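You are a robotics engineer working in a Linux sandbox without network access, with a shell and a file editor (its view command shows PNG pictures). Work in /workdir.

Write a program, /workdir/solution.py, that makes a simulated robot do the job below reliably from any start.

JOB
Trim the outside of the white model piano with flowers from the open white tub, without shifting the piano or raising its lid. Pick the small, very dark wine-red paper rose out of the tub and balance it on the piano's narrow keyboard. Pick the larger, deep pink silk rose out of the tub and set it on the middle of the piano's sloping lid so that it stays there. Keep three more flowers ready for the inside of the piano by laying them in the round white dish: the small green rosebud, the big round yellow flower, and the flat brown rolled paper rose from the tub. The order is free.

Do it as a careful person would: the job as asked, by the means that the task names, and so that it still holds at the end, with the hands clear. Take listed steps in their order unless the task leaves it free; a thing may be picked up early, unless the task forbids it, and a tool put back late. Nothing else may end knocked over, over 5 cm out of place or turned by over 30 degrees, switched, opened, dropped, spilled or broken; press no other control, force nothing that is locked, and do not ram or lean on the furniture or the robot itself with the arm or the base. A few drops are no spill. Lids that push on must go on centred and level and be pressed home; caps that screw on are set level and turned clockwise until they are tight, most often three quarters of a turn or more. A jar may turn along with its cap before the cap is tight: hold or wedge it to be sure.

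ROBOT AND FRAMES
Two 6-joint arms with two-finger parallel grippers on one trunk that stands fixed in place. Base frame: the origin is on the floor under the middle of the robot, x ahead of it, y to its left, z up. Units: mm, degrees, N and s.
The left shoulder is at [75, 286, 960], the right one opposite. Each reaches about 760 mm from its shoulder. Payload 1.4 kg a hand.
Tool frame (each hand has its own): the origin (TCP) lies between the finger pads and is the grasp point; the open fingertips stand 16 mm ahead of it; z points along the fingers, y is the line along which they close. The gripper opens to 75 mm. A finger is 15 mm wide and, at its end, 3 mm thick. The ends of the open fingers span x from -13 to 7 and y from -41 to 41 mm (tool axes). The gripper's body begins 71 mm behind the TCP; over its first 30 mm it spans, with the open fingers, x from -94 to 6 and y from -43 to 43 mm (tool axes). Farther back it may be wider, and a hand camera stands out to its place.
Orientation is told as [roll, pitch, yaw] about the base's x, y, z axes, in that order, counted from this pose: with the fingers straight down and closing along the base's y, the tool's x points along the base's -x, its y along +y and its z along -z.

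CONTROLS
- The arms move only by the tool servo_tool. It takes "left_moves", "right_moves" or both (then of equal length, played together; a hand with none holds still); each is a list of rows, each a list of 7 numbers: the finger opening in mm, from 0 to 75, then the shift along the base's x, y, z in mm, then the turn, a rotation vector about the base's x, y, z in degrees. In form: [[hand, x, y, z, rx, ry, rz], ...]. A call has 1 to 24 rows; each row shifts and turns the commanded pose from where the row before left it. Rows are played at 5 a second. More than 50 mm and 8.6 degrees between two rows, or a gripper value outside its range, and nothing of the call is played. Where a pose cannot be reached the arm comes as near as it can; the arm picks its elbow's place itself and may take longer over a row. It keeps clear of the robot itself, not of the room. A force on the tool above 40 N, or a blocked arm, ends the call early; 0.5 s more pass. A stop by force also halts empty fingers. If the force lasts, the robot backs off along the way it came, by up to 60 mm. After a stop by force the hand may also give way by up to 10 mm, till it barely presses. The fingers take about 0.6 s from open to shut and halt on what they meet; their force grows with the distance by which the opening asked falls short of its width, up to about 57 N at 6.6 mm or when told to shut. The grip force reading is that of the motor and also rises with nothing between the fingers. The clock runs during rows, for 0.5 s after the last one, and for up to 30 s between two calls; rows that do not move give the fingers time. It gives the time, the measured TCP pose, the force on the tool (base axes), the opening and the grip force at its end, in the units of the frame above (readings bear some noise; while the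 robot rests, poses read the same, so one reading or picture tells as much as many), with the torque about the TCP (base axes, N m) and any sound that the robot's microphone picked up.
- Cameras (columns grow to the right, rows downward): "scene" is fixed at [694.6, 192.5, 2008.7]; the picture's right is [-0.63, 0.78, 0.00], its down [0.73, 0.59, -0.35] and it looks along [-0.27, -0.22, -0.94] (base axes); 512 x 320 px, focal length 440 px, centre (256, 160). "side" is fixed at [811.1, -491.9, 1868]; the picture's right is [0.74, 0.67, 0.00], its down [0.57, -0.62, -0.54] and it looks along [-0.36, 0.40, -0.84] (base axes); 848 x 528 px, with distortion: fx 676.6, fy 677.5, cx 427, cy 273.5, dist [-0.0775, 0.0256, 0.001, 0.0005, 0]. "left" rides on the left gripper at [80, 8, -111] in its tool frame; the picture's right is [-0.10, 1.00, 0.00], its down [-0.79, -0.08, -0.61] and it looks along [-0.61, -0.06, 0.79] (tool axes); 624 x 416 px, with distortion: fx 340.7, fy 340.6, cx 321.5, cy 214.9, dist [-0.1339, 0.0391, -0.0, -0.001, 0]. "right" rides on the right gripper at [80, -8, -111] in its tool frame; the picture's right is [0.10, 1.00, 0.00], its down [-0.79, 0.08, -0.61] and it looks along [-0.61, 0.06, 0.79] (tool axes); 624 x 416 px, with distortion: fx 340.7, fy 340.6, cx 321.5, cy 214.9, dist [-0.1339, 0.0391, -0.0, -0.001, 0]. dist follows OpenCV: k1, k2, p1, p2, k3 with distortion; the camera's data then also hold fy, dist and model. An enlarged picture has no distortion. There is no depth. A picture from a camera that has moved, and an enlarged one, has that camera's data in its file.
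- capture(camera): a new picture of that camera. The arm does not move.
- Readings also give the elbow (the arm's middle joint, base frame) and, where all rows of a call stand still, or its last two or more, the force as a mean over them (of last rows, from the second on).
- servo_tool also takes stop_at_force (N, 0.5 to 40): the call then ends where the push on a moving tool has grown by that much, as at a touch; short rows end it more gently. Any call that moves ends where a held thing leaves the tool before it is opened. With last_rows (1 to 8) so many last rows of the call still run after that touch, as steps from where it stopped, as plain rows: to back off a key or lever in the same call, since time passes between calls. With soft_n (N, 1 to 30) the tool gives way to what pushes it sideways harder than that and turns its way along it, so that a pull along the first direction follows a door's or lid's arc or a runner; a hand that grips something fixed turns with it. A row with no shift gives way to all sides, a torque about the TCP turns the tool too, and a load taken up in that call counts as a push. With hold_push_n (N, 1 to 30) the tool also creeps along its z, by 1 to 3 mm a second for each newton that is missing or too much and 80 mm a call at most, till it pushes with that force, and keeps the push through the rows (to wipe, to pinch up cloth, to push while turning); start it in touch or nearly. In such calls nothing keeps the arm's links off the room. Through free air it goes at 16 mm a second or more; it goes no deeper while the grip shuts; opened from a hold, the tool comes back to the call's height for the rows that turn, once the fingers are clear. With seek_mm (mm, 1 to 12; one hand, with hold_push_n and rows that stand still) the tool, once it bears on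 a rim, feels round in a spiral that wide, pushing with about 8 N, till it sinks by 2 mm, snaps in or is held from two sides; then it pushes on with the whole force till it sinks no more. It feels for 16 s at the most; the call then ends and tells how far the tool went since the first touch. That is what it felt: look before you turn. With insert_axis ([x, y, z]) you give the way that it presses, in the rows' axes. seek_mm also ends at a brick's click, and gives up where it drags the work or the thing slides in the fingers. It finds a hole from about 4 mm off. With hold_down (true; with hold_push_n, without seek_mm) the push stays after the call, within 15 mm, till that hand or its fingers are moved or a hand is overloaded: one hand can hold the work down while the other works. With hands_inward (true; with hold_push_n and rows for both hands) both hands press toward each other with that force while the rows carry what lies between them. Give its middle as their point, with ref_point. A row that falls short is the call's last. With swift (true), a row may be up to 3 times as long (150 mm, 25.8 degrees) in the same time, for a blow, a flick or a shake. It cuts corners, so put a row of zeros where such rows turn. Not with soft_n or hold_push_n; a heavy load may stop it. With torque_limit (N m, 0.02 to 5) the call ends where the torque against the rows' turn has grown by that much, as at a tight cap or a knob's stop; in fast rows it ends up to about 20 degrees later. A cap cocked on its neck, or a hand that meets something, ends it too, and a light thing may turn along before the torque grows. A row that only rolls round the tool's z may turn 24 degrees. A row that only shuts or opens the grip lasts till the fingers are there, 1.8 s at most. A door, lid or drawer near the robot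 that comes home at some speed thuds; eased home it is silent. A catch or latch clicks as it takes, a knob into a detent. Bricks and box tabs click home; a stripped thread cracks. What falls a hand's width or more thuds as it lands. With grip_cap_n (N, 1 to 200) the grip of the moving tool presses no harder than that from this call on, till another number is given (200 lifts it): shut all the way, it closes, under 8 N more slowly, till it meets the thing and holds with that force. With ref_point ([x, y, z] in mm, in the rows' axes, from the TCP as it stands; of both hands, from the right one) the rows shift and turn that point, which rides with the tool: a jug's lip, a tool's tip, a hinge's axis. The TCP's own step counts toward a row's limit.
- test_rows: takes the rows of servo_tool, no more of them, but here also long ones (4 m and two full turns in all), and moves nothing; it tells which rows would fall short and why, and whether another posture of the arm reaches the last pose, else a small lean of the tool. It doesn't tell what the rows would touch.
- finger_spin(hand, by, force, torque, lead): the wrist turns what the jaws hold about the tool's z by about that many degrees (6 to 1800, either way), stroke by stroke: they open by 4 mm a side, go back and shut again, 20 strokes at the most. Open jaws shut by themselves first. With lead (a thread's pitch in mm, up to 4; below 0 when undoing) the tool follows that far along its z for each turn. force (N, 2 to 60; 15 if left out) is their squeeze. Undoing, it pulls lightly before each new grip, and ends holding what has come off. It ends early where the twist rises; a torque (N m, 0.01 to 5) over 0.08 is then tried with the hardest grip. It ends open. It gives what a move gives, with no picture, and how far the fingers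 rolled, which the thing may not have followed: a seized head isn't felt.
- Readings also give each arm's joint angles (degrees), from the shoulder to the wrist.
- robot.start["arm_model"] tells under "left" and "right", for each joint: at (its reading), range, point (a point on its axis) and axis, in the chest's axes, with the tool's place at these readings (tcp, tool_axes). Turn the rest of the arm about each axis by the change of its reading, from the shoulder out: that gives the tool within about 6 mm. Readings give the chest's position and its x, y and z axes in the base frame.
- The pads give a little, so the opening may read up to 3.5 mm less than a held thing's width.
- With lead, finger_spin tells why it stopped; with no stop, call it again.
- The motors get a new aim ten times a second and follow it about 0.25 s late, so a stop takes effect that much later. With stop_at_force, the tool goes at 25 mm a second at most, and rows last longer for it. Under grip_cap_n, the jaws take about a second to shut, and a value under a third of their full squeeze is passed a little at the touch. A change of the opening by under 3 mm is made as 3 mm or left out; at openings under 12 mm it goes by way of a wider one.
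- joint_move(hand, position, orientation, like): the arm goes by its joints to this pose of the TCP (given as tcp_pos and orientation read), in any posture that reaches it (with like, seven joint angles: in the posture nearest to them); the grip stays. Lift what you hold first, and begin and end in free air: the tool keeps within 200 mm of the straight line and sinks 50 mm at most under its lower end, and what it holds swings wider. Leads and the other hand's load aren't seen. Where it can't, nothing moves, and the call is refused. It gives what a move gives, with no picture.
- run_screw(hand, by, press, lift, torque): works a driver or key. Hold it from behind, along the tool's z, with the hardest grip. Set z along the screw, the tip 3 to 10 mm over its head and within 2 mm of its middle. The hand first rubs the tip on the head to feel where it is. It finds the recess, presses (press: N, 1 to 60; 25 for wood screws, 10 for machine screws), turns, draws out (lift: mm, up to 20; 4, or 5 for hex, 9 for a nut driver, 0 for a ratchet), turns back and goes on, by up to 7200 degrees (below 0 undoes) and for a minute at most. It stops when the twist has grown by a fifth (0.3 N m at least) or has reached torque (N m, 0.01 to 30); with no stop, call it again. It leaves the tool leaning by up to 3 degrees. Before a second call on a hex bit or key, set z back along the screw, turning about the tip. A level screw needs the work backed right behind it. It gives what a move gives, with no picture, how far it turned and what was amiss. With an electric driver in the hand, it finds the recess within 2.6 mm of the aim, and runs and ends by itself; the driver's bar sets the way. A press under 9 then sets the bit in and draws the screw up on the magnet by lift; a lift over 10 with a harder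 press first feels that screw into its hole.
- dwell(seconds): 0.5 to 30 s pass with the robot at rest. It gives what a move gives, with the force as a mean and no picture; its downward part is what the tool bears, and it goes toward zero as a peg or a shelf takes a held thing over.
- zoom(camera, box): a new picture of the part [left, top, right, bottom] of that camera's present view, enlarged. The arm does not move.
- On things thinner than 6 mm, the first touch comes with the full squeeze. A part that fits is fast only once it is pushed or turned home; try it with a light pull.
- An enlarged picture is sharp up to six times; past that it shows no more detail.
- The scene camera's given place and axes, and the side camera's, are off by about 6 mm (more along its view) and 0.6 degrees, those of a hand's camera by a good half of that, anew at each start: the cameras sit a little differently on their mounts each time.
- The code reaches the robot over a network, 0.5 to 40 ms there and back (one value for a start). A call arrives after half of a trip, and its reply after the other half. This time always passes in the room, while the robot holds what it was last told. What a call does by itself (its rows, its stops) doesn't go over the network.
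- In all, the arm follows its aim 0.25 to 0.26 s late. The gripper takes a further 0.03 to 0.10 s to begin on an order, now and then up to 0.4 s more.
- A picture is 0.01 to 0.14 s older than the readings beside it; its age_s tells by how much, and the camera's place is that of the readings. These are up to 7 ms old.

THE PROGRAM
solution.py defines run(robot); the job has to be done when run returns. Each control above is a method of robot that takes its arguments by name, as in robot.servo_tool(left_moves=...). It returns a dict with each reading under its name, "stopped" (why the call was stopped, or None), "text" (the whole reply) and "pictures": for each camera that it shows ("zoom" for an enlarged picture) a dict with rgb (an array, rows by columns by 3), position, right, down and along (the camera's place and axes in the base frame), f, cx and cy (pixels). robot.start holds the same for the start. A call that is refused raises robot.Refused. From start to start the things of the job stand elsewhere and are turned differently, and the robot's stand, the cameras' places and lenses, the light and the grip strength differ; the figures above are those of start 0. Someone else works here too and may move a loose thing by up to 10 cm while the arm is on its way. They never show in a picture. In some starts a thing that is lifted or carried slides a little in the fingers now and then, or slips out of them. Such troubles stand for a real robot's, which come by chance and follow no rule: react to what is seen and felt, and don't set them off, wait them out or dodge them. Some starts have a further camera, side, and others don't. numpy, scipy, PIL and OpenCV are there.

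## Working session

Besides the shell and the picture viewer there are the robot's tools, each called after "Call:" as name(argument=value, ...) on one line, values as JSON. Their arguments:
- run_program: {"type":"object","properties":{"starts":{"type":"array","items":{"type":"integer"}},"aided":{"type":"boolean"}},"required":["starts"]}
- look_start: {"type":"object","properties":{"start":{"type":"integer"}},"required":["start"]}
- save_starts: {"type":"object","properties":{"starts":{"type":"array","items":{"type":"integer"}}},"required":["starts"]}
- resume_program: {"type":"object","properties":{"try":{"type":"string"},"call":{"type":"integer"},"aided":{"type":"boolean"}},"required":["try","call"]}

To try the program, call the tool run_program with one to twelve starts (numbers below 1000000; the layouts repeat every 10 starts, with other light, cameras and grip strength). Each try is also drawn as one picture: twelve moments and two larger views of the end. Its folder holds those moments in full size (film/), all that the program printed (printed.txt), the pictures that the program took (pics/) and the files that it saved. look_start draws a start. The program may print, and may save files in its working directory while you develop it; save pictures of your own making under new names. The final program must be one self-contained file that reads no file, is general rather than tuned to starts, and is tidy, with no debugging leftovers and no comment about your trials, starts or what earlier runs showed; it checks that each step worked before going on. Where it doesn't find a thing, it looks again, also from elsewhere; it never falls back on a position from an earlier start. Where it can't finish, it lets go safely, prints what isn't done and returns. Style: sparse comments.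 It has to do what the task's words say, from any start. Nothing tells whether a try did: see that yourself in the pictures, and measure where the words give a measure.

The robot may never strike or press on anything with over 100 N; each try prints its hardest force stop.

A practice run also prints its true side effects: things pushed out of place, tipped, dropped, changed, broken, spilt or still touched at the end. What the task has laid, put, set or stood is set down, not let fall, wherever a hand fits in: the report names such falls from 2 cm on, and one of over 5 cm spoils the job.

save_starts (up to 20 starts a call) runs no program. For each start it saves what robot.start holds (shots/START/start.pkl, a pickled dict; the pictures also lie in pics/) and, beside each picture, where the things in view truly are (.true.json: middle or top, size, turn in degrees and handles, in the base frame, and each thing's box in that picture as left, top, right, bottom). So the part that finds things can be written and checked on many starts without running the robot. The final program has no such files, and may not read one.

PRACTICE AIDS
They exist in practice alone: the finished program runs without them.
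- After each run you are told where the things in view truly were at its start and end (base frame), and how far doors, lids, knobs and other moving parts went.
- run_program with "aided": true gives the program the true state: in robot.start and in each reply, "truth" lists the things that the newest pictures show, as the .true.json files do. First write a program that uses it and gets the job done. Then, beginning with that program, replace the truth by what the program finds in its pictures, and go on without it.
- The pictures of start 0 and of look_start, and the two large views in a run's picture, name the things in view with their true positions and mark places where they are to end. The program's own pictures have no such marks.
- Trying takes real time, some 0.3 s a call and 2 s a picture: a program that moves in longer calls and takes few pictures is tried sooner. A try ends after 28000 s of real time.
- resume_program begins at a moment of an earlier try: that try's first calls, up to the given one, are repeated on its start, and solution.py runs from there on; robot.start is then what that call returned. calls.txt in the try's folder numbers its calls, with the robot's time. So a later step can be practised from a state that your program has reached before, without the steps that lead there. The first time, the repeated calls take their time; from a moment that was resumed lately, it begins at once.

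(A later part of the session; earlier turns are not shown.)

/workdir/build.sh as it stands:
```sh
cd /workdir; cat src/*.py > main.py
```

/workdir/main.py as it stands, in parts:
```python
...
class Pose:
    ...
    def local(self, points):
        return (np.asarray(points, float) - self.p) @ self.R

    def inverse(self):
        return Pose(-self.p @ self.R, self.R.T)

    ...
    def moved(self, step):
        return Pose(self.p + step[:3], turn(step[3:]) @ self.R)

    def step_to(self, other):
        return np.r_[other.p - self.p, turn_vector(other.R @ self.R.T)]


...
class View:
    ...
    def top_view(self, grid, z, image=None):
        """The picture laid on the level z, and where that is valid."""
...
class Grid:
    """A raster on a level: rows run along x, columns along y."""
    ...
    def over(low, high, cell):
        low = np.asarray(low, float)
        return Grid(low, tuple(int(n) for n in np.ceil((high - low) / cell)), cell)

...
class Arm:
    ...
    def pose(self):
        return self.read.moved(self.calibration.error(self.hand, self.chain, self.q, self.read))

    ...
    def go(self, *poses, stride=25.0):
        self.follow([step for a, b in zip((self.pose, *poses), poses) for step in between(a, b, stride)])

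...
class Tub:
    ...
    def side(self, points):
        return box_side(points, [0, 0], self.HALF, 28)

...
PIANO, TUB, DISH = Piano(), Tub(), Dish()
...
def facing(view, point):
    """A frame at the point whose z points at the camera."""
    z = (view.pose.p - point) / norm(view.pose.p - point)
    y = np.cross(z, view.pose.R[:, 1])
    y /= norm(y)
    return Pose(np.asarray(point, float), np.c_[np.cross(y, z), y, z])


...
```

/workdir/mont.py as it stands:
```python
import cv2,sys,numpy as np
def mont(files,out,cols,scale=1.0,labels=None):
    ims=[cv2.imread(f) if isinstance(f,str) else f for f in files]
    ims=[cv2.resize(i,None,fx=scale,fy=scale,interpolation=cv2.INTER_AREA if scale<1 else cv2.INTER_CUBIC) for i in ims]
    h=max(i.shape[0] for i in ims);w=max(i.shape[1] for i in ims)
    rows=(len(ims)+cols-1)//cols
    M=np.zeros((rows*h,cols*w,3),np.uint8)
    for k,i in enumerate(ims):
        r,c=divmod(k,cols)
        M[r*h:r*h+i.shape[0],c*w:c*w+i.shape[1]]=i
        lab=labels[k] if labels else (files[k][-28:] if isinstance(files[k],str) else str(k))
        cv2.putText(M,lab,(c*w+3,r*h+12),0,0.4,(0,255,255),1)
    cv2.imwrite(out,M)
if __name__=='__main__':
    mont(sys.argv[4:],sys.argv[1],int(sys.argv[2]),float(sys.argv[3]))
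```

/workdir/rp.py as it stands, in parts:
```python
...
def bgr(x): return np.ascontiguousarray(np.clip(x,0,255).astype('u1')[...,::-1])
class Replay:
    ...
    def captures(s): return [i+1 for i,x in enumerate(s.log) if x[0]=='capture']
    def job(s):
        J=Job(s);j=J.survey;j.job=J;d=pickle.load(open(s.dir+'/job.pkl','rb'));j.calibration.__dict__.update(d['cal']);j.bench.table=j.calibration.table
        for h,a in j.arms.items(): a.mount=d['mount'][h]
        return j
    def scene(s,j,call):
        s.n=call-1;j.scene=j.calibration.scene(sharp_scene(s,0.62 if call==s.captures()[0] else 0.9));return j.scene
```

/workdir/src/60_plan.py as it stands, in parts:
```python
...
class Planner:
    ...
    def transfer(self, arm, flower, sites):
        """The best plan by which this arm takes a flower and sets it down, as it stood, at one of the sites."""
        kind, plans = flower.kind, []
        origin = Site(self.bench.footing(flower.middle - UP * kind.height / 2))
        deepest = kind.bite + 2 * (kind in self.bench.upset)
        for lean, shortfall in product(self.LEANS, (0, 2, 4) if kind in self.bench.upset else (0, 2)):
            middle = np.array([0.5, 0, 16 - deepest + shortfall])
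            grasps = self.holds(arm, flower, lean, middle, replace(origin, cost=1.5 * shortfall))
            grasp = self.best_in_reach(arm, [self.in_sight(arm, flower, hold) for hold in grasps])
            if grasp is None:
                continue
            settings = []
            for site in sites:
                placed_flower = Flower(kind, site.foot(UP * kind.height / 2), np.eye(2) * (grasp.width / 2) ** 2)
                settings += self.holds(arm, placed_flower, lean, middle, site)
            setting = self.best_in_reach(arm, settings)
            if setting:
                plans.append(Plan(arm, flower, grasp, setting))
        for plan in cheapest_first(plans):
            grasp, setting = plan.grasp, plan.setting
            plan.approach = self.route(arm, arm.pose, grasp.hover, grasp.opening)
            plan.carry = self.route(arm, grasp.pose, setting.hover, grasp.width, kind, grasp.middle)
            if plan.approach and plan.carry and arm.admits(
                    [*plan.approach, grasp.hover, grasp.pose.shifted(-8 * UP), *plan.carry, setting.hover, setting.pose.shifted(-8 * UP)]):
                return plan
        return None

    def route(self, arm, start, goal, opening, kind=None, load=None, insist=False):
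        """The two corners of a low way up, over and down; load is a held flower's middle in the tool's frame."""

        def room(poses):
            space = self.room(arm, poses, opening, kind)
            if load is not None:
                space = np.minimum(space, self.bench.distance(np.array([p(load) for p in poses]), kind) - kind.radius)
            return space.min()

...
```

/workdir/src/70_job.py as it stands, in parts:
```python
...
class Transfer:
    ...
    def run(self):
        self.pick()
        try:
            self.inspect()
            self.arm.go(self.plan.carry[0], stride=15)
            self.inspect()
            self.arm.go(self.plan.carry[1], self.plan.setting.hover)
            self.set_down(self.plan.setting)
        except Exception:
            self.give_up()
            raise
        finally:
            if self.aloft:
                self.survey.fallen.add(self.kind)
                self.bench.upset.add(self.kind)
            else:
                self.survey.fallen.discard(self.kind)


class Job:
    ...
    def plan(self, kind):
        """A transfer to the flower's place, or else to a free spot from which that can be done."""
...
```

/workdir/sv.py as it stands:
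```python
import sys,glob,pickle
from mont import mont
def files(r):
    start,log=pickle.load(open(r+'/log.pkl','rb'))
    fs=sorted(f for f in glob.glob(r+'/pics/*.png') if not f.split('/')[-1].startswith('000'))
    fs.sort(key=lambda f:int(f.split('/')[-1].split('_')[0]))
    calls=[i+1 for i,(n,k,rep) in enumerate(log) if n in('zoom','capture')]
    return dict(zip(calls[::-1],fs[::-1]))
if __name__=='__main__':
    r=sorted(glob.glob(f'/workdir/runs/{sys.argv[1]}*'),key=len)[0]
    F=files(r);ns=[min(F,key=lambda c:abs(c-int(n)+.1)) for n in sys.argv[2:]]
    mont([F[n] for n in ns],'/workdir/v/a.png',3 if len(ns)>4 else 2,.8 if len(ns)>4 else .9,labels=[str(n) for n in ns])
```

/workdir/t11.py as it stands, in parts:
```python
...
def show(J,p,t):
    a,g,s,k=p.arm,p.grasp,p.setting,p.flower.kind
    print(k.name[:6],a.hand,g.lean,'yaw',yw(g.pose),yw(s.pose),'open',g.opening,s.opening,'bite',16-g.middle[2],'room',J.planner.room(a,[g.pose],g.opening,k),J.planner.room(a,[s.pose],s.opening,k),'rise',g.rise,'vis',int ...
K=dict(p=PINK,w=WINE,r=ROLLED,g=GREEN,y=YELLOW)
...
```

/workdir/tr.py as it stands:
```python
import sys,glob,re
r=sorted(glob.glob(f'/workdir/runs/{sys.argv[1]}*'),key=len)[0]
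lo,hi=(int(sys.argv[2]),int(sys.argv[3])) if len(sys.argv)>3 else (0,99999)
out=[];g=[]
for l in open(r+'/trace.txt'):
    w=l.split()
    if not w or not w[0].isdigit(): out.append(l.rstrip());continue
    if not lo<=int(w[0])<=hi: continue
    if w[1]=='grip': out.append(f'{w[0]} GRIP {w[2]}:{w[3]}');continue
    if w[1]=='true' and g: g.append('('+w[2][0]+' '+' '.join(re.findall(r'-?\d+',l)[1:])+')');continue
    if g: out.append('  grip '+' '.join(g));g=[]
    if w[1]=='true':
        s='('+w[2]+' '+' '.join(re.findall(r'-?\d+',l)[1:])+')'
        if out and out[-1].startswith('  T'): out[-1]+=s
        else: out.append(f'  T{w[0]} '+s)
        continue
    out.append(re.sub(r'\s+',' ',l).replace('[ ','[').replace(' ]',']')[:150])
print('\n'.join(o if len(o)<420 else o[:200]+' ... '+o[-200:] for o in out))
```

```bash
cd /workdir && python tr.py 076_start17 | grep -v '^[0-9]* pick\|^[0-9]* place\|sighted' | cut -c1-260 | tail -120
```

```text
  T156 (rolled 523 -74 845 -89 5)
157 @ rolled true-est [-8.4 0.7 1.6] tilt 5 sure 0.79 seen 0.0 felt 0 N 4.6 21.8 
157 INJECT rolled 6 12 
  T158 (rolled 321 -71 776 -93 0)
159 PRINT the rolled paper rose slipped out of the fingers; looking again 
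171 PLAN rolled paper rose right (15, 6) 40 bite 1.0 10.1 5.3 [339. -109.4 766.3] 
183 GRIP 22.7:4.8
183 @ rolled true-est [-4.6 1.6 2.] tilt 0 held [-1. -0. 14.2] 22.7 
  T185 (rolled 323 -70 797 -94 1)
186 @ rolled true-est [-4.5 0.8 1.9] tilt 1 sure 0.95 seen 0.0 felt 0 N 4.0 22.7 
  T187 (rolled 335 -106 811 -100 1)
188 @ rolled true-est [-5.2 0.6 1.7] tilt 1 sure 0.93 seen 0.0 felt 0 N 3.8 22.7 
188 check dish 0.67 0.89 [-0.3 0.5 0.] 
  T189 (rolled 334 -108 789 -100 1)
190 @ rolled true-est [-4.9 0.6 2.1] tilt 1 sure 0.97 seen 0.0 felt 0 N 4.4 22.7 
  T191 (rolled 333 -108 778 -100 0)
  T192 (rolled 333 -108 776 -100 0)
205 PLAN green rosebud right (20, 0) 40 bite 8.0 1.9 6.2 [320.7 -82.7 766.3] 
  T218 (green 394 93 773 -12 0)
219 GRIP 22.1:2.4
219 @ green true-est [-6. -0.2 1.7] tilt 0 held [-0.8 -0. 6.7] 22.1 
  T221 (green 394 93 822 -14 3)
222 @ green true-est [-6.2 -0.7 1.2] tilt 3 sure 0.82 seen 1.0 felt 3.9 N 12.4 20.7 
222 INJECT green 14 19 
  T223 (green 341 -68 781 -75 61)(rolled 333 -109 776 -100 0)
224 PRINT the green rosebud slipped out of the fingers; looking again 
235 PLAN green rosebud right (25, 0) 42 bite 8.0 6.3 6.0 [320.6 -82.7 766.3] 
  T248 (green 341 -68 781 -80 63)(dish 336 -88 772 72 0)
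250 GRIP 21.8:3.4
250 @ green true-est [-3.6 -1.8 1.7] tilt 63 held [-1.4 -0. 6.3] 21.8 
  T252 (green 343 -68 805 -79 63)
253 @ green true-est [-3.5 -1.9 1.6] tilt 63 sure 0.82 seen 0.0 felt 0 N 4.6 21.8 
  T254 (green 314 -84 817 -179 63)
256 @ green true-est [-7.2 -1. 1.1] tilt 63 sure 0.52 seen 0.0 felt 0 N 3.8 21.8 
256 check dish 0.72 0.92 [0.6 0. 0.] 
  T257 (green 313 -85 792 -179 63)
258 @ green true-est [-8. -1.7 1.8] tilt 63 sure 0.77 seen 0.0 felt 0 N 3.6 21.8 
  T259 (green 313 -85 784 -180 63)
  T260 (green 311 -84 781 -167 63)(dish 336 -89 772 72 0)
272 PLAN yellow flower right (0, 0) 55 bite 9.5 0.7 6.4 [353. -80. 766.3] 
  T288 (yellow 333 27 776 -156 0)
289 GRIP 36.1:1.1
289 @ yellow true-est [-4.8 -0.9 3.2] tilt 0 held [1.4 -0. 8.4] 36.1 
  T291 (yellow 333 25 821 -156 1)
292 @ yellow true-est [-4. -1.7 2.8] tilt 1 sure 0.97 seen 0.0 felt 0 N 1.2 36.1 
292 INJECT yellow 2 8 
  T293 (yellow 338 -17 775 -163 0)
294 @ yellow true-est [-12.7 63.1 -38.1] tilt 0 sure 0.2 seen -0.0 felt 0 N 0.1 38.1 
294 check dish 0.71 1.0 [0.2 0.1 0.] 
296 PRINT the yellow flower slipped out of the fingers; looking again 
307 PLAN yellow flower right (0, 0) 59 bite 9.5 4.6 7.2 [353. -80. 766.3] 
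  T320 (yellow 341 -16 775 -164 0)
322 GRIP 32.2:3.6
322 @ yellow true-est [-3.6 -0.3 2.2] tilt 0 held [2.4 0. 6.3] 32.2 
  T324 (green 326 -90 781 -176 56)(dish 336 -90 772 73 0)(yellow 338 -19 823 -164 0)(rolled 334 -111 776 -100 0)
325 @ yellow true-est [-4.1 -0.5 1.9] tilt 0 sure 0.79 seen 0.0 felt 0 N 3.5 32.2 
  T326 (yellow 345 -81 817 138 0)
327 @ yellow true-est [-5.3 -1.2 1.3] tilt 0 sure 0.84 seen 0.0 felt 0 N 3.8 32.2 
327 check dish 0.71 1.0 [-0.2 -1.8 0.] 
  T328 (green 321 -91 781 -178 57)(yellow 346 -82 795 138 1)
329 @ yellow true-est [-5.1 -1.5 2.2] tilt 1 sure 0.98 seen 0.0 felt 0 N 3.5 32.2 
  T330 (green 318 -93 781 -178 58)(yellow 348 -81 787 138 1)
  T331 (green 317 -92 781 -178 58)(dish 336 -88 772 74 0)(yellow 347 -78 783 139 0)(rolled 334 -109 776 -98 0)
343 PLAN wine-red paper rose right (45, 0) 37 bite 6.5 6.9 2.1 [487.3 98.6 819.3] 
  T355 (wine 593 -26 775 -76 8)
356 GRIP 23.0:1.7
356 @ wine true-est [-4.9 -2.8 2.2] tilt 8 held [1.2 0. 9.3] 23.0 
358 STOPPED stopped in row 6 (right hand): the held thing left the tool; the commanded pose is now the measured one 
  T358 (wine 593 -22 775 -77 0)
359 PRINT the right arm was stopped in row 6 (right hand): the held thing left the tool; the commanded pose is now the measured one; looking again 
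371 PLAN wine-red paper rose right (45, 0) 43 bite 8.5 7.9 2.7 [487.3 98.6 819.3] 
  T383 (wine 596 -23 775 -81 1)(pink 535 -8 778 -83 18)(tub 530 -49 789 -90 0)(wine 596 -23 775 -78 6)
385 GRIP 19.9:4.1
385 @ wine true-est [-5.3 -3.2 2.2] tilt 6 held [0.5 0. 7.6] 19.9 
  T387 (wine 596 -20 925 -78 4)
388 @ wine true-est [-7.5 -2.4 1.5] tilt 4 sure 0.39 seen -0.0 felt 0 N 4.7 19.9 
388 INJECT wine-red 6 13 
  T389 (wine 384 19 769 -149 155)
390 PRINT the wine-red paper rose slipped out of the fingers; looking again 
402 PLAN wine-red paper rose right (45, 0) 43 bite 6.5 5.5 1.5 [487.3 98.6 819.3] 
416 GRIP 26.3:2.0
416 @ wine true-est [-6.7 -0.8 -0.8] tilt 155 held [-0.5 0. 9.4] 26.3 
  T418 (wine 385 20 893 -149 155)
419 @ wine true-est [-6.2 -1.3 -1.5] tilt 155 sure 0.63 seen 0.0 felt 0 N 2.0 26.3 
  T420 (wine 474 94 867 -160 155)
421 @ wine true-est [-6.3 -1.3 -0.9] tilt 155 sure 0.63 seen -0.4 felt 0 N 2.4 26.3 
421 keys [0.5 -2.9 1.] 0.92 
  T422 (wine 472 92 847 -160 155)
423 @ wine true-est [-7.1 -2.3 -1.2] tilt 155 sure 0.6 seen 0.8 felt 0 N 2.0 26.3 
423 keys [0.4 -2.8 0.8] 0.9 
  T424 (wine 474 94 838 -160 155)(wine 477 97 842 -160 155)(wine 476 95 839 -160 155)
427 @ wine true-est [-6.7 -1.9 -1.4] tilt 155 sure 0.77 seen 0.0 felt 0 N 2.0 26.3 
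  T428 (wine 478 97 834 -160 155)
  T429 (wine 479 98 831 -161 160)
443 PLAN pink silk rose right (45, 0) 56 bite 11.0 5.1 3.0 [370. 82. 758.3] 
  T455 (pink 537 -9 779 -85 16)(tub 529 -48 789 -89 0)(pink 538 -9 779 -85 16)
456 GRIP 31.6:1.6
456 @ pink true-est [-4.6 -3. 2.7] tilt 16 held [-0.6 -0. 4.4] 31.6 
  T458 (pink 538 -9 881 -85 16)
459 @ pink true-est [-5.8 -1.5 2.5] tilt 16 sure 0.21 seen -0.0 felt 0 N 1.4 31.6 
  T460 (pink 363 80 811 -125 16)
461 @ pink true-est [-5.1 -1.4 2.6] tilt 16 sure 0.52 seen -0.0 felt 0 N 1.5 31.6 
  T462 (pink 364 81 790 -125 16)
463 @ pink true-est [-4.9 -1.4 3.3] tilt 16 sure 0.77 seen -0.4 felt 0 N 1.2 31.6 
  T464 (pink 365 82 781 -125 17)
  T465 (pink 368 85 775 -130 0)
478 PLAN pink silk rose left (20, 0) 61 bite 11.0 1.4 0.4 [593.8 185. 871.5] 
490 GRIP 35.0:2.9
490 @ pink true-est [-6.7 0.3 1.7] tilt 0 held [-0.4 0. 4.2] 35.0 
  T492 (pink 368 85 898 -130 0)
493 @ pink true-est [-6.7 -0.2 0.7] tilt 0 sure 0.48 seen 0.5 felt 0 N 2.3 35.0 
  T494 (pink 584 186 926 -118 12)
495 @ pink true-est [-7.6 -1.9 -0.2] tilt 12 sure 0.76 seen 0.0 felt 0 N 2.5 35.0 
495 check piano 0.51 0.64 [-1. 0.4 0.] 
  T496 (pink 584 186 898 -118 12)
497 @ pink true-est [-7.5 -1.6 0.5] tilt 12 sure 0.96 seen 0.0 felt 0 N 2.1 35.0 
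  T498 (pink 586 185 895 -118 12)(pink 586 185 891 -118 12)
  T500 (pink 586 185 887 -119 12)
511 PRINT all five flowers are in place 
511 real 864 cpu 170 
```

```bash
cd /workdir && ls runs/076_start17 runs/067_start12; for r in 074_start16 067_start12 067_start1; do echo == $r; python tr.py $r | grep -A1 'INJECT\|PRINT\|PLAN\|STOPPED' | grep -v '^--\|pick\|sighted' | cut -c1-170; done
```

```text
runs/067_start12:
calls.txt
film
film.png
job.pkl
log.pkl
pics
printed.txt
solution.py
trace.txt

runs/076_start17:
calls.txt
film
film.png
job.pkl
log.pkl
pics
printed.txt
solution.py
trace.txt
== 074_start16
42 PLAN pink silk rose left (30, 0) 57 bite 9.0 7.8 7.0 [579.2 137.1 874.2] 
71 INJECT pink 6 13 
  T72 (pink 558 116 884 92 150)
102 PLAN pink silk rose left (20, 0) 54 bite 9.0 8.4 6.6 [579.1 137.2 874.2] 
154 PLAN rolled paper rose right (20, -6) 33 bite 1.0 11.9 8.9 [307.8 -119. 769.1] 
174 INJECT rolled 9 22 
  T175 (rolled 457 -127 771 -51 0)
178 PRINT the rolled paper rose slipped out of the fingers; looking again 
187 searching ['pink silk rose'] 
202 PLAN rolled paper rose right (0, -6) 33 bite 3.0 11.8 8.9 [307.8 -119. 769.1] 
  T204 (rolled 526 -109 771 -66 0)
219 PRINT the rolled paper rose was missed; looking again 
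227 searching ['pink silk rose'] 
242 PLAN rolled paper rose right (5, 0) 39 bite 3.0 5.9 9.8 [307.8 -119. 769.1] 
296 PLAN green rosebud right (10, 0) 40 bite 8.0 5.4 10.0 [286.8 -92. 769.1] 
312 INJECT green 2 18 
  T313 (green 351 -7 773 -180 0)
316 PRINT the green rosebud slipped out of the fingers; looking again 
324 searching ['pink silk rose'] 
339 PLAN green rosebud right (10, 0) 40 bite 8.0 5.4 10.0 [286.8 -92. 769.1] 
383 PLAN yellow flower right (0, 0) 55 bite 9.5 7.1 14.5 [322.8 -86. 771.3] 
409 INJECT yellow 1 11 
  T410 (yellow 326 68 775 -110 0)
413 PRINT the yellow flower slipped out of the fingers; looking again 
421 searching ['pink silk rose'] 
436 PLAN yellow flower right (0, 0) 55 bite 9.5 7.2 14.6 [322.8 -86. 771.3] 
482 PLAN wine-red paper rose right (45, 0) 44 bite 6.5 8.0 5.8 [473. 50.4 822.1] 
499 INJECT wine-red 3 12 
  T500 (wine 545 -80 776 0 74)
503 PRINT the wine-red paper rose slipped out of the fingers; looking again 
512 searching ['pink silk rose'] 
527 PLAN wine-red paper rose right (45, 0) 40 bite 6.5 7.0 5.3 [473. 50.4 822.1] 
579 PRINT all five flowers are in place 
579 real 895 cpu 156 
== 067_start12
47 PLAN pink silk rose left (30, 0) 57 bite 9.0 7.9 7.8 [580.5 131. 875.1] 
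56 PRINT the pink silk rose is no longer where it was; looking again 
68 PLAN pink silk rose left (40, 0) 57 bite 9.0 7.9 7.8 [580.4 130.9 875.1] 
88 STOPPED stopped in row 6 (left hand): the held thing left the tool; the commanded pose is now the measured one 
  T88 (pink 585 130 889 -67 18)(pink 585 129 890 -67 22)(pink 584 128 890 -63 29)
108 PRINT the left arm was stopped in row 6 (left hand): the held thing left the tool; the commanded pose is now the measured one; looking again 
120 PLAN pink silk rose left (40, 0) 57 bite 9.0 10.5 7.8 [580.8 130.7 875.1] 
166 PLAN rolled paper rose right (20, -6) 33 bite 1.0 10.8 10.4 [322.2 -143.5 769.9] 
208 PLAN green rosebud right (0, 0) 41 bite 6.0 4.5 11.1 [304.2 -116.5 769.9] 
244 PLAN yellow flower right (20, 0) 59 bite 7.0 7.4 15.3 [339.9 -110.6 772.2] 
258 STOPPED stopped in row 7 (right hand): the held thing left the tool; the commanded pose is now the measured one 
  T258 (yellow 358 34 773 -26 160)(yellow 359 35 773 -25 159)
260 PRINT the right arm was stopped in row 7 (right hand): the held thing left the tool; the commanded pose is now the measured one; looking again 
272 PLAN wine-red paper rose right (45, 0) 43 bite 6.5 8.2 7.3 [474.4 44.2 822.9] 
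310 PRINT all five flowers are in place 
310 real 394 cpu 68 
== 067_start1
42 PLAN pink silk rose left (25, 0) 56 bite 9.0 7.7 7.6 [534.1 126.5 872.6] 
70 STOPPED stopped in row 7 (left hand): the held thing left the tool; the commanded pose is now the measured one 
  T70 (pink 505 49 911 53 110)(pink 479 89 886 148 158)
72 PRINT the left arm was stopped in row 7 (left hand): the held thing left the tool; the commanded pose is now the measured one; looking again 
80 searching ['pink silk rose'] 
88 PLAN pink silk rose left (10, 0) 54 bite 9.0 7.3 6.9 [534.3 126.6 872.6] 
91 PRINT the pink silk rose is no longer where it was; looking again 
99 searching ['pink silk rose'] 
107 PLAN pink silk rose left (10, 0) 54 bite 9.0 7.3 6.9 [534.2 126.6 872.6] 
110 PRINT the pink silk rose is no longer where it was; looking again 
118 searching ['pink silk rose'] 
126 PLAN rolled paper rose right (0, -6) 40 bite 3.0 9.9 10.9 [273.5 -137.3 767.5] 
173 PLAN green rosebud right (10, 0) 42 bite 6.0 4.8 10.6 [252.5 -110.4 767.5] 
211 PLAN yellow flower right (5, 0) 56 bite 7.0 6.8 14.4 [286.4 -104.6 769.7] 
262 PLAN wine-red paper rose right (45, 0) 44 bite 6.5 8.3 7.4 [427. 41.1 820.5] 
305 PLAN pink silk rose left (10, 0) 53 bite 9.0 7.4 6.8 [534.5 126.5 872.6] 
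308 PRINT the pink silk rose is no longer where it was; looking again 
316 searching ['pink silk rose'] 
324 PLAN pink silk rose left (10, 0) 53 bite 9.0 7.3 6.9 [534.4 126.8 872.6] 
327 PRINT the pink silk rose is no longer where it was; looking again 
335 searching ['pink silk rose'] 
343 PLAN pink silk rose left (10, 0) 53 bite 9.0 7.4 6.8 [534.4 126.8 872.6] 
346 PRINT the pink silk rose is no longer where it was; looking again 
354 searching ['pink silk rose'] 
361 PRINT not in place: pink silk rose 
361 real 507 cpu 96 
```

```bash
cd /workdir && for r in 076_start18 076_start19; do echo == $r; python tr.py $r | grep -A1 'INJECT\|PRINT\|PLAN\|STOPPED' | grep -v '^--\|pick\|sighted' | cut -c1-150; done; python - <<'E'
from rp import *
out=[]
for run,p in (('076_start18',[548,-21,830]),('076_start19',[556,-37,769])):
    R=Replay(run);j=R.job();v=R.scene(j,R.captures()[-1])
    fr=facing(v,np.array(p,float));g=Grid.over([-130,-130],np.array([130,130]),0.5);im,val=replace(v,pose=fr.inverse()@v.pose).top_view(g,0);out.append(bgr(im))
cv2.imwrite('v/a.png',np.hstack(out))
E
```

```text
== 076_start18
46 PLAN pink silk rose left (30, 0) 58 bite 9.0 3.6 0.7 [576.3 132.3 874.7] 
76 INJECT pink 3 13 
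  T77 (pink 548 -21 830 -74 56)
80 PRINT the pink silk rose slipped out of the fingers; looking again 
95 PRINT the pink silk rose cannot be reached; looking again 
109 PRINT the pink silk rose cannot be reached; looking again 
120 PLAN rolled paper rose right (20, -6) 40 bite 1.0 8.1 5.6 [337.7 -163.1 769.5] 
149 INJECT rolled 6 20 
  T150 (rolled 499 -140 771 -56 0)
151 PRINT the rolled paper rose slipped out of the fingers; looking again 
164 PLAN rolled paper rose right (0, 0) 38 bite 3.0 8.7 6.1 [334.7 -163. 769.5] 
202 PLAN green rosebud right (10, 0) 40 bite 8.0 1.5 7.0 [322.7 -133.1 769.5] 
216 INJECT green 10 19 
  T217 (green 348 -138 780 101 147)(rolled 345 -164 776 -59 0)
218 PRINT the green rosebud slipped out of the fingers; looking again 
230 PLAN green rosebud right (0, -6) 43 bite 6.0 8.4 5.5 [319.6 -136.1 769.5] 
271 PLAN yellow flower right (15, 0) 58 bite 9.5 1.8 6.9 [355.7 -136.1 769.7] 
  T273 (yellow 342 71 775 80 0)(yellow 345 47 775 83 0)
275 PRINT the yellow flower is no longer where it was; looking again 
288 PLAN yellow flower right (0, 0) 57 bite 9.5 1.5 7.6 [355.6 -136.1 769.7] 
305 INJECT yellow 7 15 
  T306 (yellow 359 -56 775 54 0)
307 PRINT the yellow flower slipped out of the fingers; looking again 
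319 PLAN yellow flower right (10, 0) 56 bite 9.5 5.2 7.2 [355.7 -136.1 769.7] 
353 PLAN wine-red paper rose right (45, 0) 44 bite 6.5 4.1 1.6 [469.2 46.4 822.5] 
377 INJECT wine-red 7 12 
  T378 (wine 450 30 769 2 155)
379 PRINT the wine-red paper rose slipped out of the fingers; looking again 
392 PLAN wine-red paper rose right (45, 0) 43 bite 6.5 5.7 1.1 [469.2 46.4 822.5] 
438 PRINT the pink silk rose cannot be reached; looking again 
452 PRINT the pink silk rose cannot be reached; looking again 
466 PRINT the pink silk rose cannot be reached; looking again 
476 PRINT not in place: pink silk rose 
476 real 1156 cpu 434 
== 076_start19
44 PLAN pink silk rose left (45, 0) 50 bite 9.0 6.6 0.5 [584.7 90.6 873.6] 
69 INJECT pink 6 13 
  T70 (pink 548 -8 903 -101 34)
73 PRINT the pink silk rose slipped out of the fingers; looking again 
85 PLAN pink silk rose left (25, 0) 63 bite 7.0 7.4 -1.5 [584.8 90.7 873.6] 
124 PLAN rolled paper rose right (30, -6) 40 bite 1.0 7.7 5.9 [313. -173.3 768.5] 
146 INJECT rolled 15 21 
  T147 (rolled 318 -144 779 -174 76)
148 PRINT the rolled paper rose slipped out of the fingers; looking again 
160 PLAN rolled paper rose right (0, 0) 40 bite 3.0 4.9 5.6 [313. -173.3 768.5] 
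195 PLAN green rosebud right (10, 0) 40 bite 8.0 1.5 7.7 [298. -146.3 768.5] 
211 INJECT green 6 18 
  T212 (green 348 -94 773 -78 0)
215 PRINT the green rosebud slipped out of the fingers; looking again 
226 PLAN green rosebud right (5, 0) 41 bite 6.0 10.1 6.0 [298. -146.3 768.5] 
245 STOPPED stopped in row 3 (right hand): the held thing left the tool; the commanded pose is now the measured one 
246 PRINT the right arm was stopped in row 3 (right hand): the held thing left the tool; the commanded pose is now the measured one; looking again 
258 PLAN green rosebud right (10, 0) 41 bite 8.0 8.0 7.6 [300.9 -143.3 768.5] 
294 PLAN yellow flower right (0, 0) 58 bite 9.5 1.1 8.8 [336.5 -146.7 770.5] 
314 INJECT yellow 0 11 
  T315 (yellow 309 35 775 38 0)
318 PRINT the yellow flower slipped out of the fingers; looking again 
329 PLAN yellow flower right (0, 0) 57 bite 9.5 4.1 8.6 [336.5 -146.7 770.5] 
365 PLAN wine-red paper rose right (45, 0) 44 bite 6.5 4.5 2.6 [479.5 2.7 821.5] 
381 INJECT wine-red 2 12 
  T382 (wine 556 -37 769 45 155)
385 PRINT the wine-red paper rose slipped out of the fingers; looking again 
396 searching ['wine-red paper rose'] 
408 PRINT not in place: wine-red paper rose 
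408 real 615 cpu 102 
```

View /workdir/v/a.png

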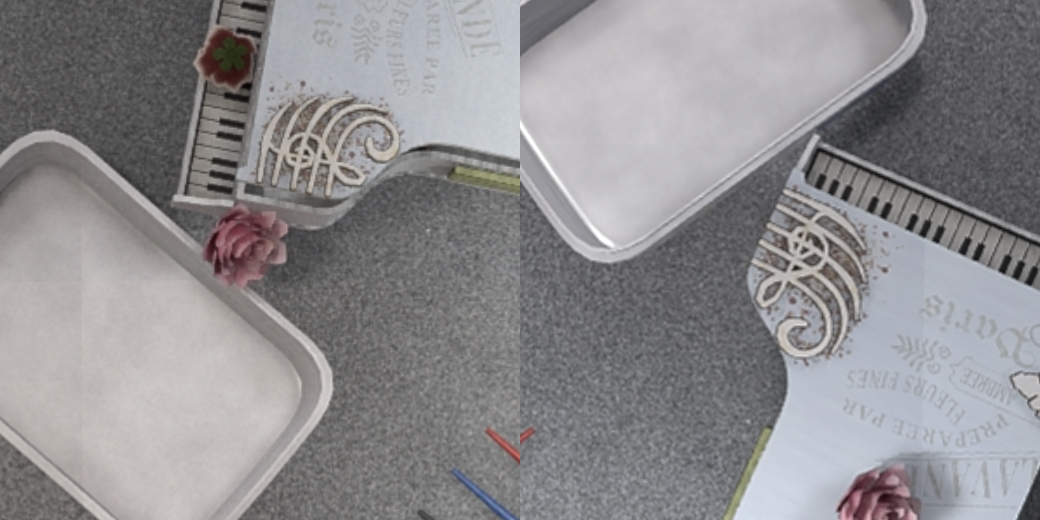

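```bash
cd /workdir && python - <<'E'
def sub(f,a,b,n=1):
    s=open(f).read();assert s.count(a)>=1,(f,a);open(f,'w').write(s.replace(a,b) if n==0 else s.replace(a,b,n))
f='src/60_plan.py'
sub(f,'''            plan.carry = self.route(arm, grasp.pose, setting.hover, grasp.width, kind, grasp.middle)
''','''            plan.carry = self.carry(arm, kind, grasp, setting)
''')
sub(f,'''    def route(self, arm, start''','''    def carry(self, arm, kind, grasp, setting):
        """From the tub to the piano the way leads over open table, not over the gap between the two."""
        ends = grasp.pose, setting.hover
        if setting.site.thing is PIANO and TUB.side(self.bench.places[TUB].local(grasp.pose.p)) < 0:
            axes = grasp.pose.moved(grasp.pose.step_to(setting.hover) / 2).R
            front = Pose(self.bench.places[PIANO]([40, -115, 80]), axes)
            legs = [self.route(arm, a, b, grasp.width, kind, grasp.middle) for a, b in ((ends[0], front), (front, ends[1]))]
            if all(legs):
                return legs[0] + legs[1]
        return self.route(arm, *ends, grasp.width, kind, grasp.middle)

    def route(self, arm, start''')
f='src/70_job.py'
sub(f,'self.arm.go(self.plan.carry[1], self.plan.setting.hover)','self.arm.go(*self.plan.carry[1:], self.plan.setting.hover)')
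s=open('t11.py').read().replace("p.carry[0].p[2].round()","[c.p.round().astype(int).tolist() for c in p.carry]");open('t11.py','w').write(s)
E
sh build.sh; time python t11.py pw 0 1 3 4 7
```

```text
-- 0 [ 539.23 -101.9   760.59] [[np.True_, np.True_, np.True_], [np.True_, np.True_, np.True_]]
pink s left (35, 0) yaw -21 -18 open 57 57 bite 9.0 room [7.84] [8.28] rise 41.0 vis 1 [596. 130. 874.] elb 47.0 z 861.0 [[517, -101, 861], [423, -39, 861], [423, -39, 931], [591, 135, 931]] 9.2
wine-r right (45, 0) yaw 53 29 open 44 44 bite 6.5 room [6.66] [6.66] rise 47.0 vis 1 [489.  45. 822.] elb 79.0 z 829.0 [[589, -81, 861], [423, -39, 861], [423, -39, 901], [475, 37, 901]] 6.2
-- 1 [ 476.22 -105.61  758.3 ] 
pink s left (30, 0) yaw -46 -20 open 56 56 bite 9.0 room [8.21] [8.3] rise 35.0 vis 1 [534. 127. 871.] elb 65.0 z 878.0 [[455, -104, 858], [361, -43, 858], [361, -43, 928], [529, 132, 928]] 8.0
wine-r right (45, 0) yaw 55 33 open 44 44 bite 6.5 room [6.66] [6.66] rise 47.0 vis 1 [427.  41. 819.] elb 100.0 z 827.0 [[527, -84, 858], [361, -43, 858], [361, -43, 898], [413, 33, 898]] 6.6
-- 3 [532.88 -53.03 760.95] 
pink s left (30, 0) yaw -48 -23 open 57 57 bite 9.0 room [8.21] [8.3] rise 35.0 vis 1 [591. 179. 874.] elb 60.0 z 861.0 [[512, -51, 861], [417, 9, 861], [417, 9, 931], [586, 183, 931]] 6.6
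wine-r right (45, 0) yaw 57 33 open 44 44 bite 6.5 room [6.66] [6.66] rise 53.0 vis 1 [484.  93. 822.] elb 73.0 z 836.0 [[583, -32, 861], [417, 9, 861], [417, 9, 901], [470, 84, 901]] 5.6
-- 4 [ 532.42 -142.13  760.7 ] 
pink s left (45, 0) yaw -14 -22 open 51 58 bite 9.0 room [7.87] [8.49] rise 71.0 vis 1 [585.  92. 874.] elb 50.0 z 861.0 [[509, -142, 861], [415, -82, 861], [415, -82, 931], [579, 97, 931]] 6.6
wine-r right (45, 0) yaw 59 28 open 44 44 bite 6.5 room [6.66] [6.66] rise 53.0 vis 1 [472.  17. 822.] elb 81.0 z 835.0 [[582, -120, 861], [415, -82, 861], [415, -82, 901], [458, 9, 901]] 6.3
-- 7 [535.91 -49.33 758.2 ] 
pink s left (30, 0) yaw -47 -23 open 57 57 bite 9.0 room [8.21] [8.3] rise 41.0 vis 1 [592. 184. 871.] elb 60.0 z 858.0 [[515, -47, 858], [420, 13, 858], [420, 13, 928], [587, 189, 928]] 7.9
wine-r right (45, 0) yaw 58 33 open 44 44 bite 6.5 room [6.66] [6.66] rise 47.0 vis 1 [486.  97. 819.] elb 71.0 z 827.0 [[587, -27, 858], [420, 13, 858], [420, 13, 898], [472, 89, 898]] 5.8
real	1m29.487s
user	1m28.745s
sys	0m1.072s
```

```bash
cd /workdir && echo '{}' > inject.txt && cat solution.py
```

```text
import sys; sys.path.insert(0,'/workdir')
from harness import run
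```

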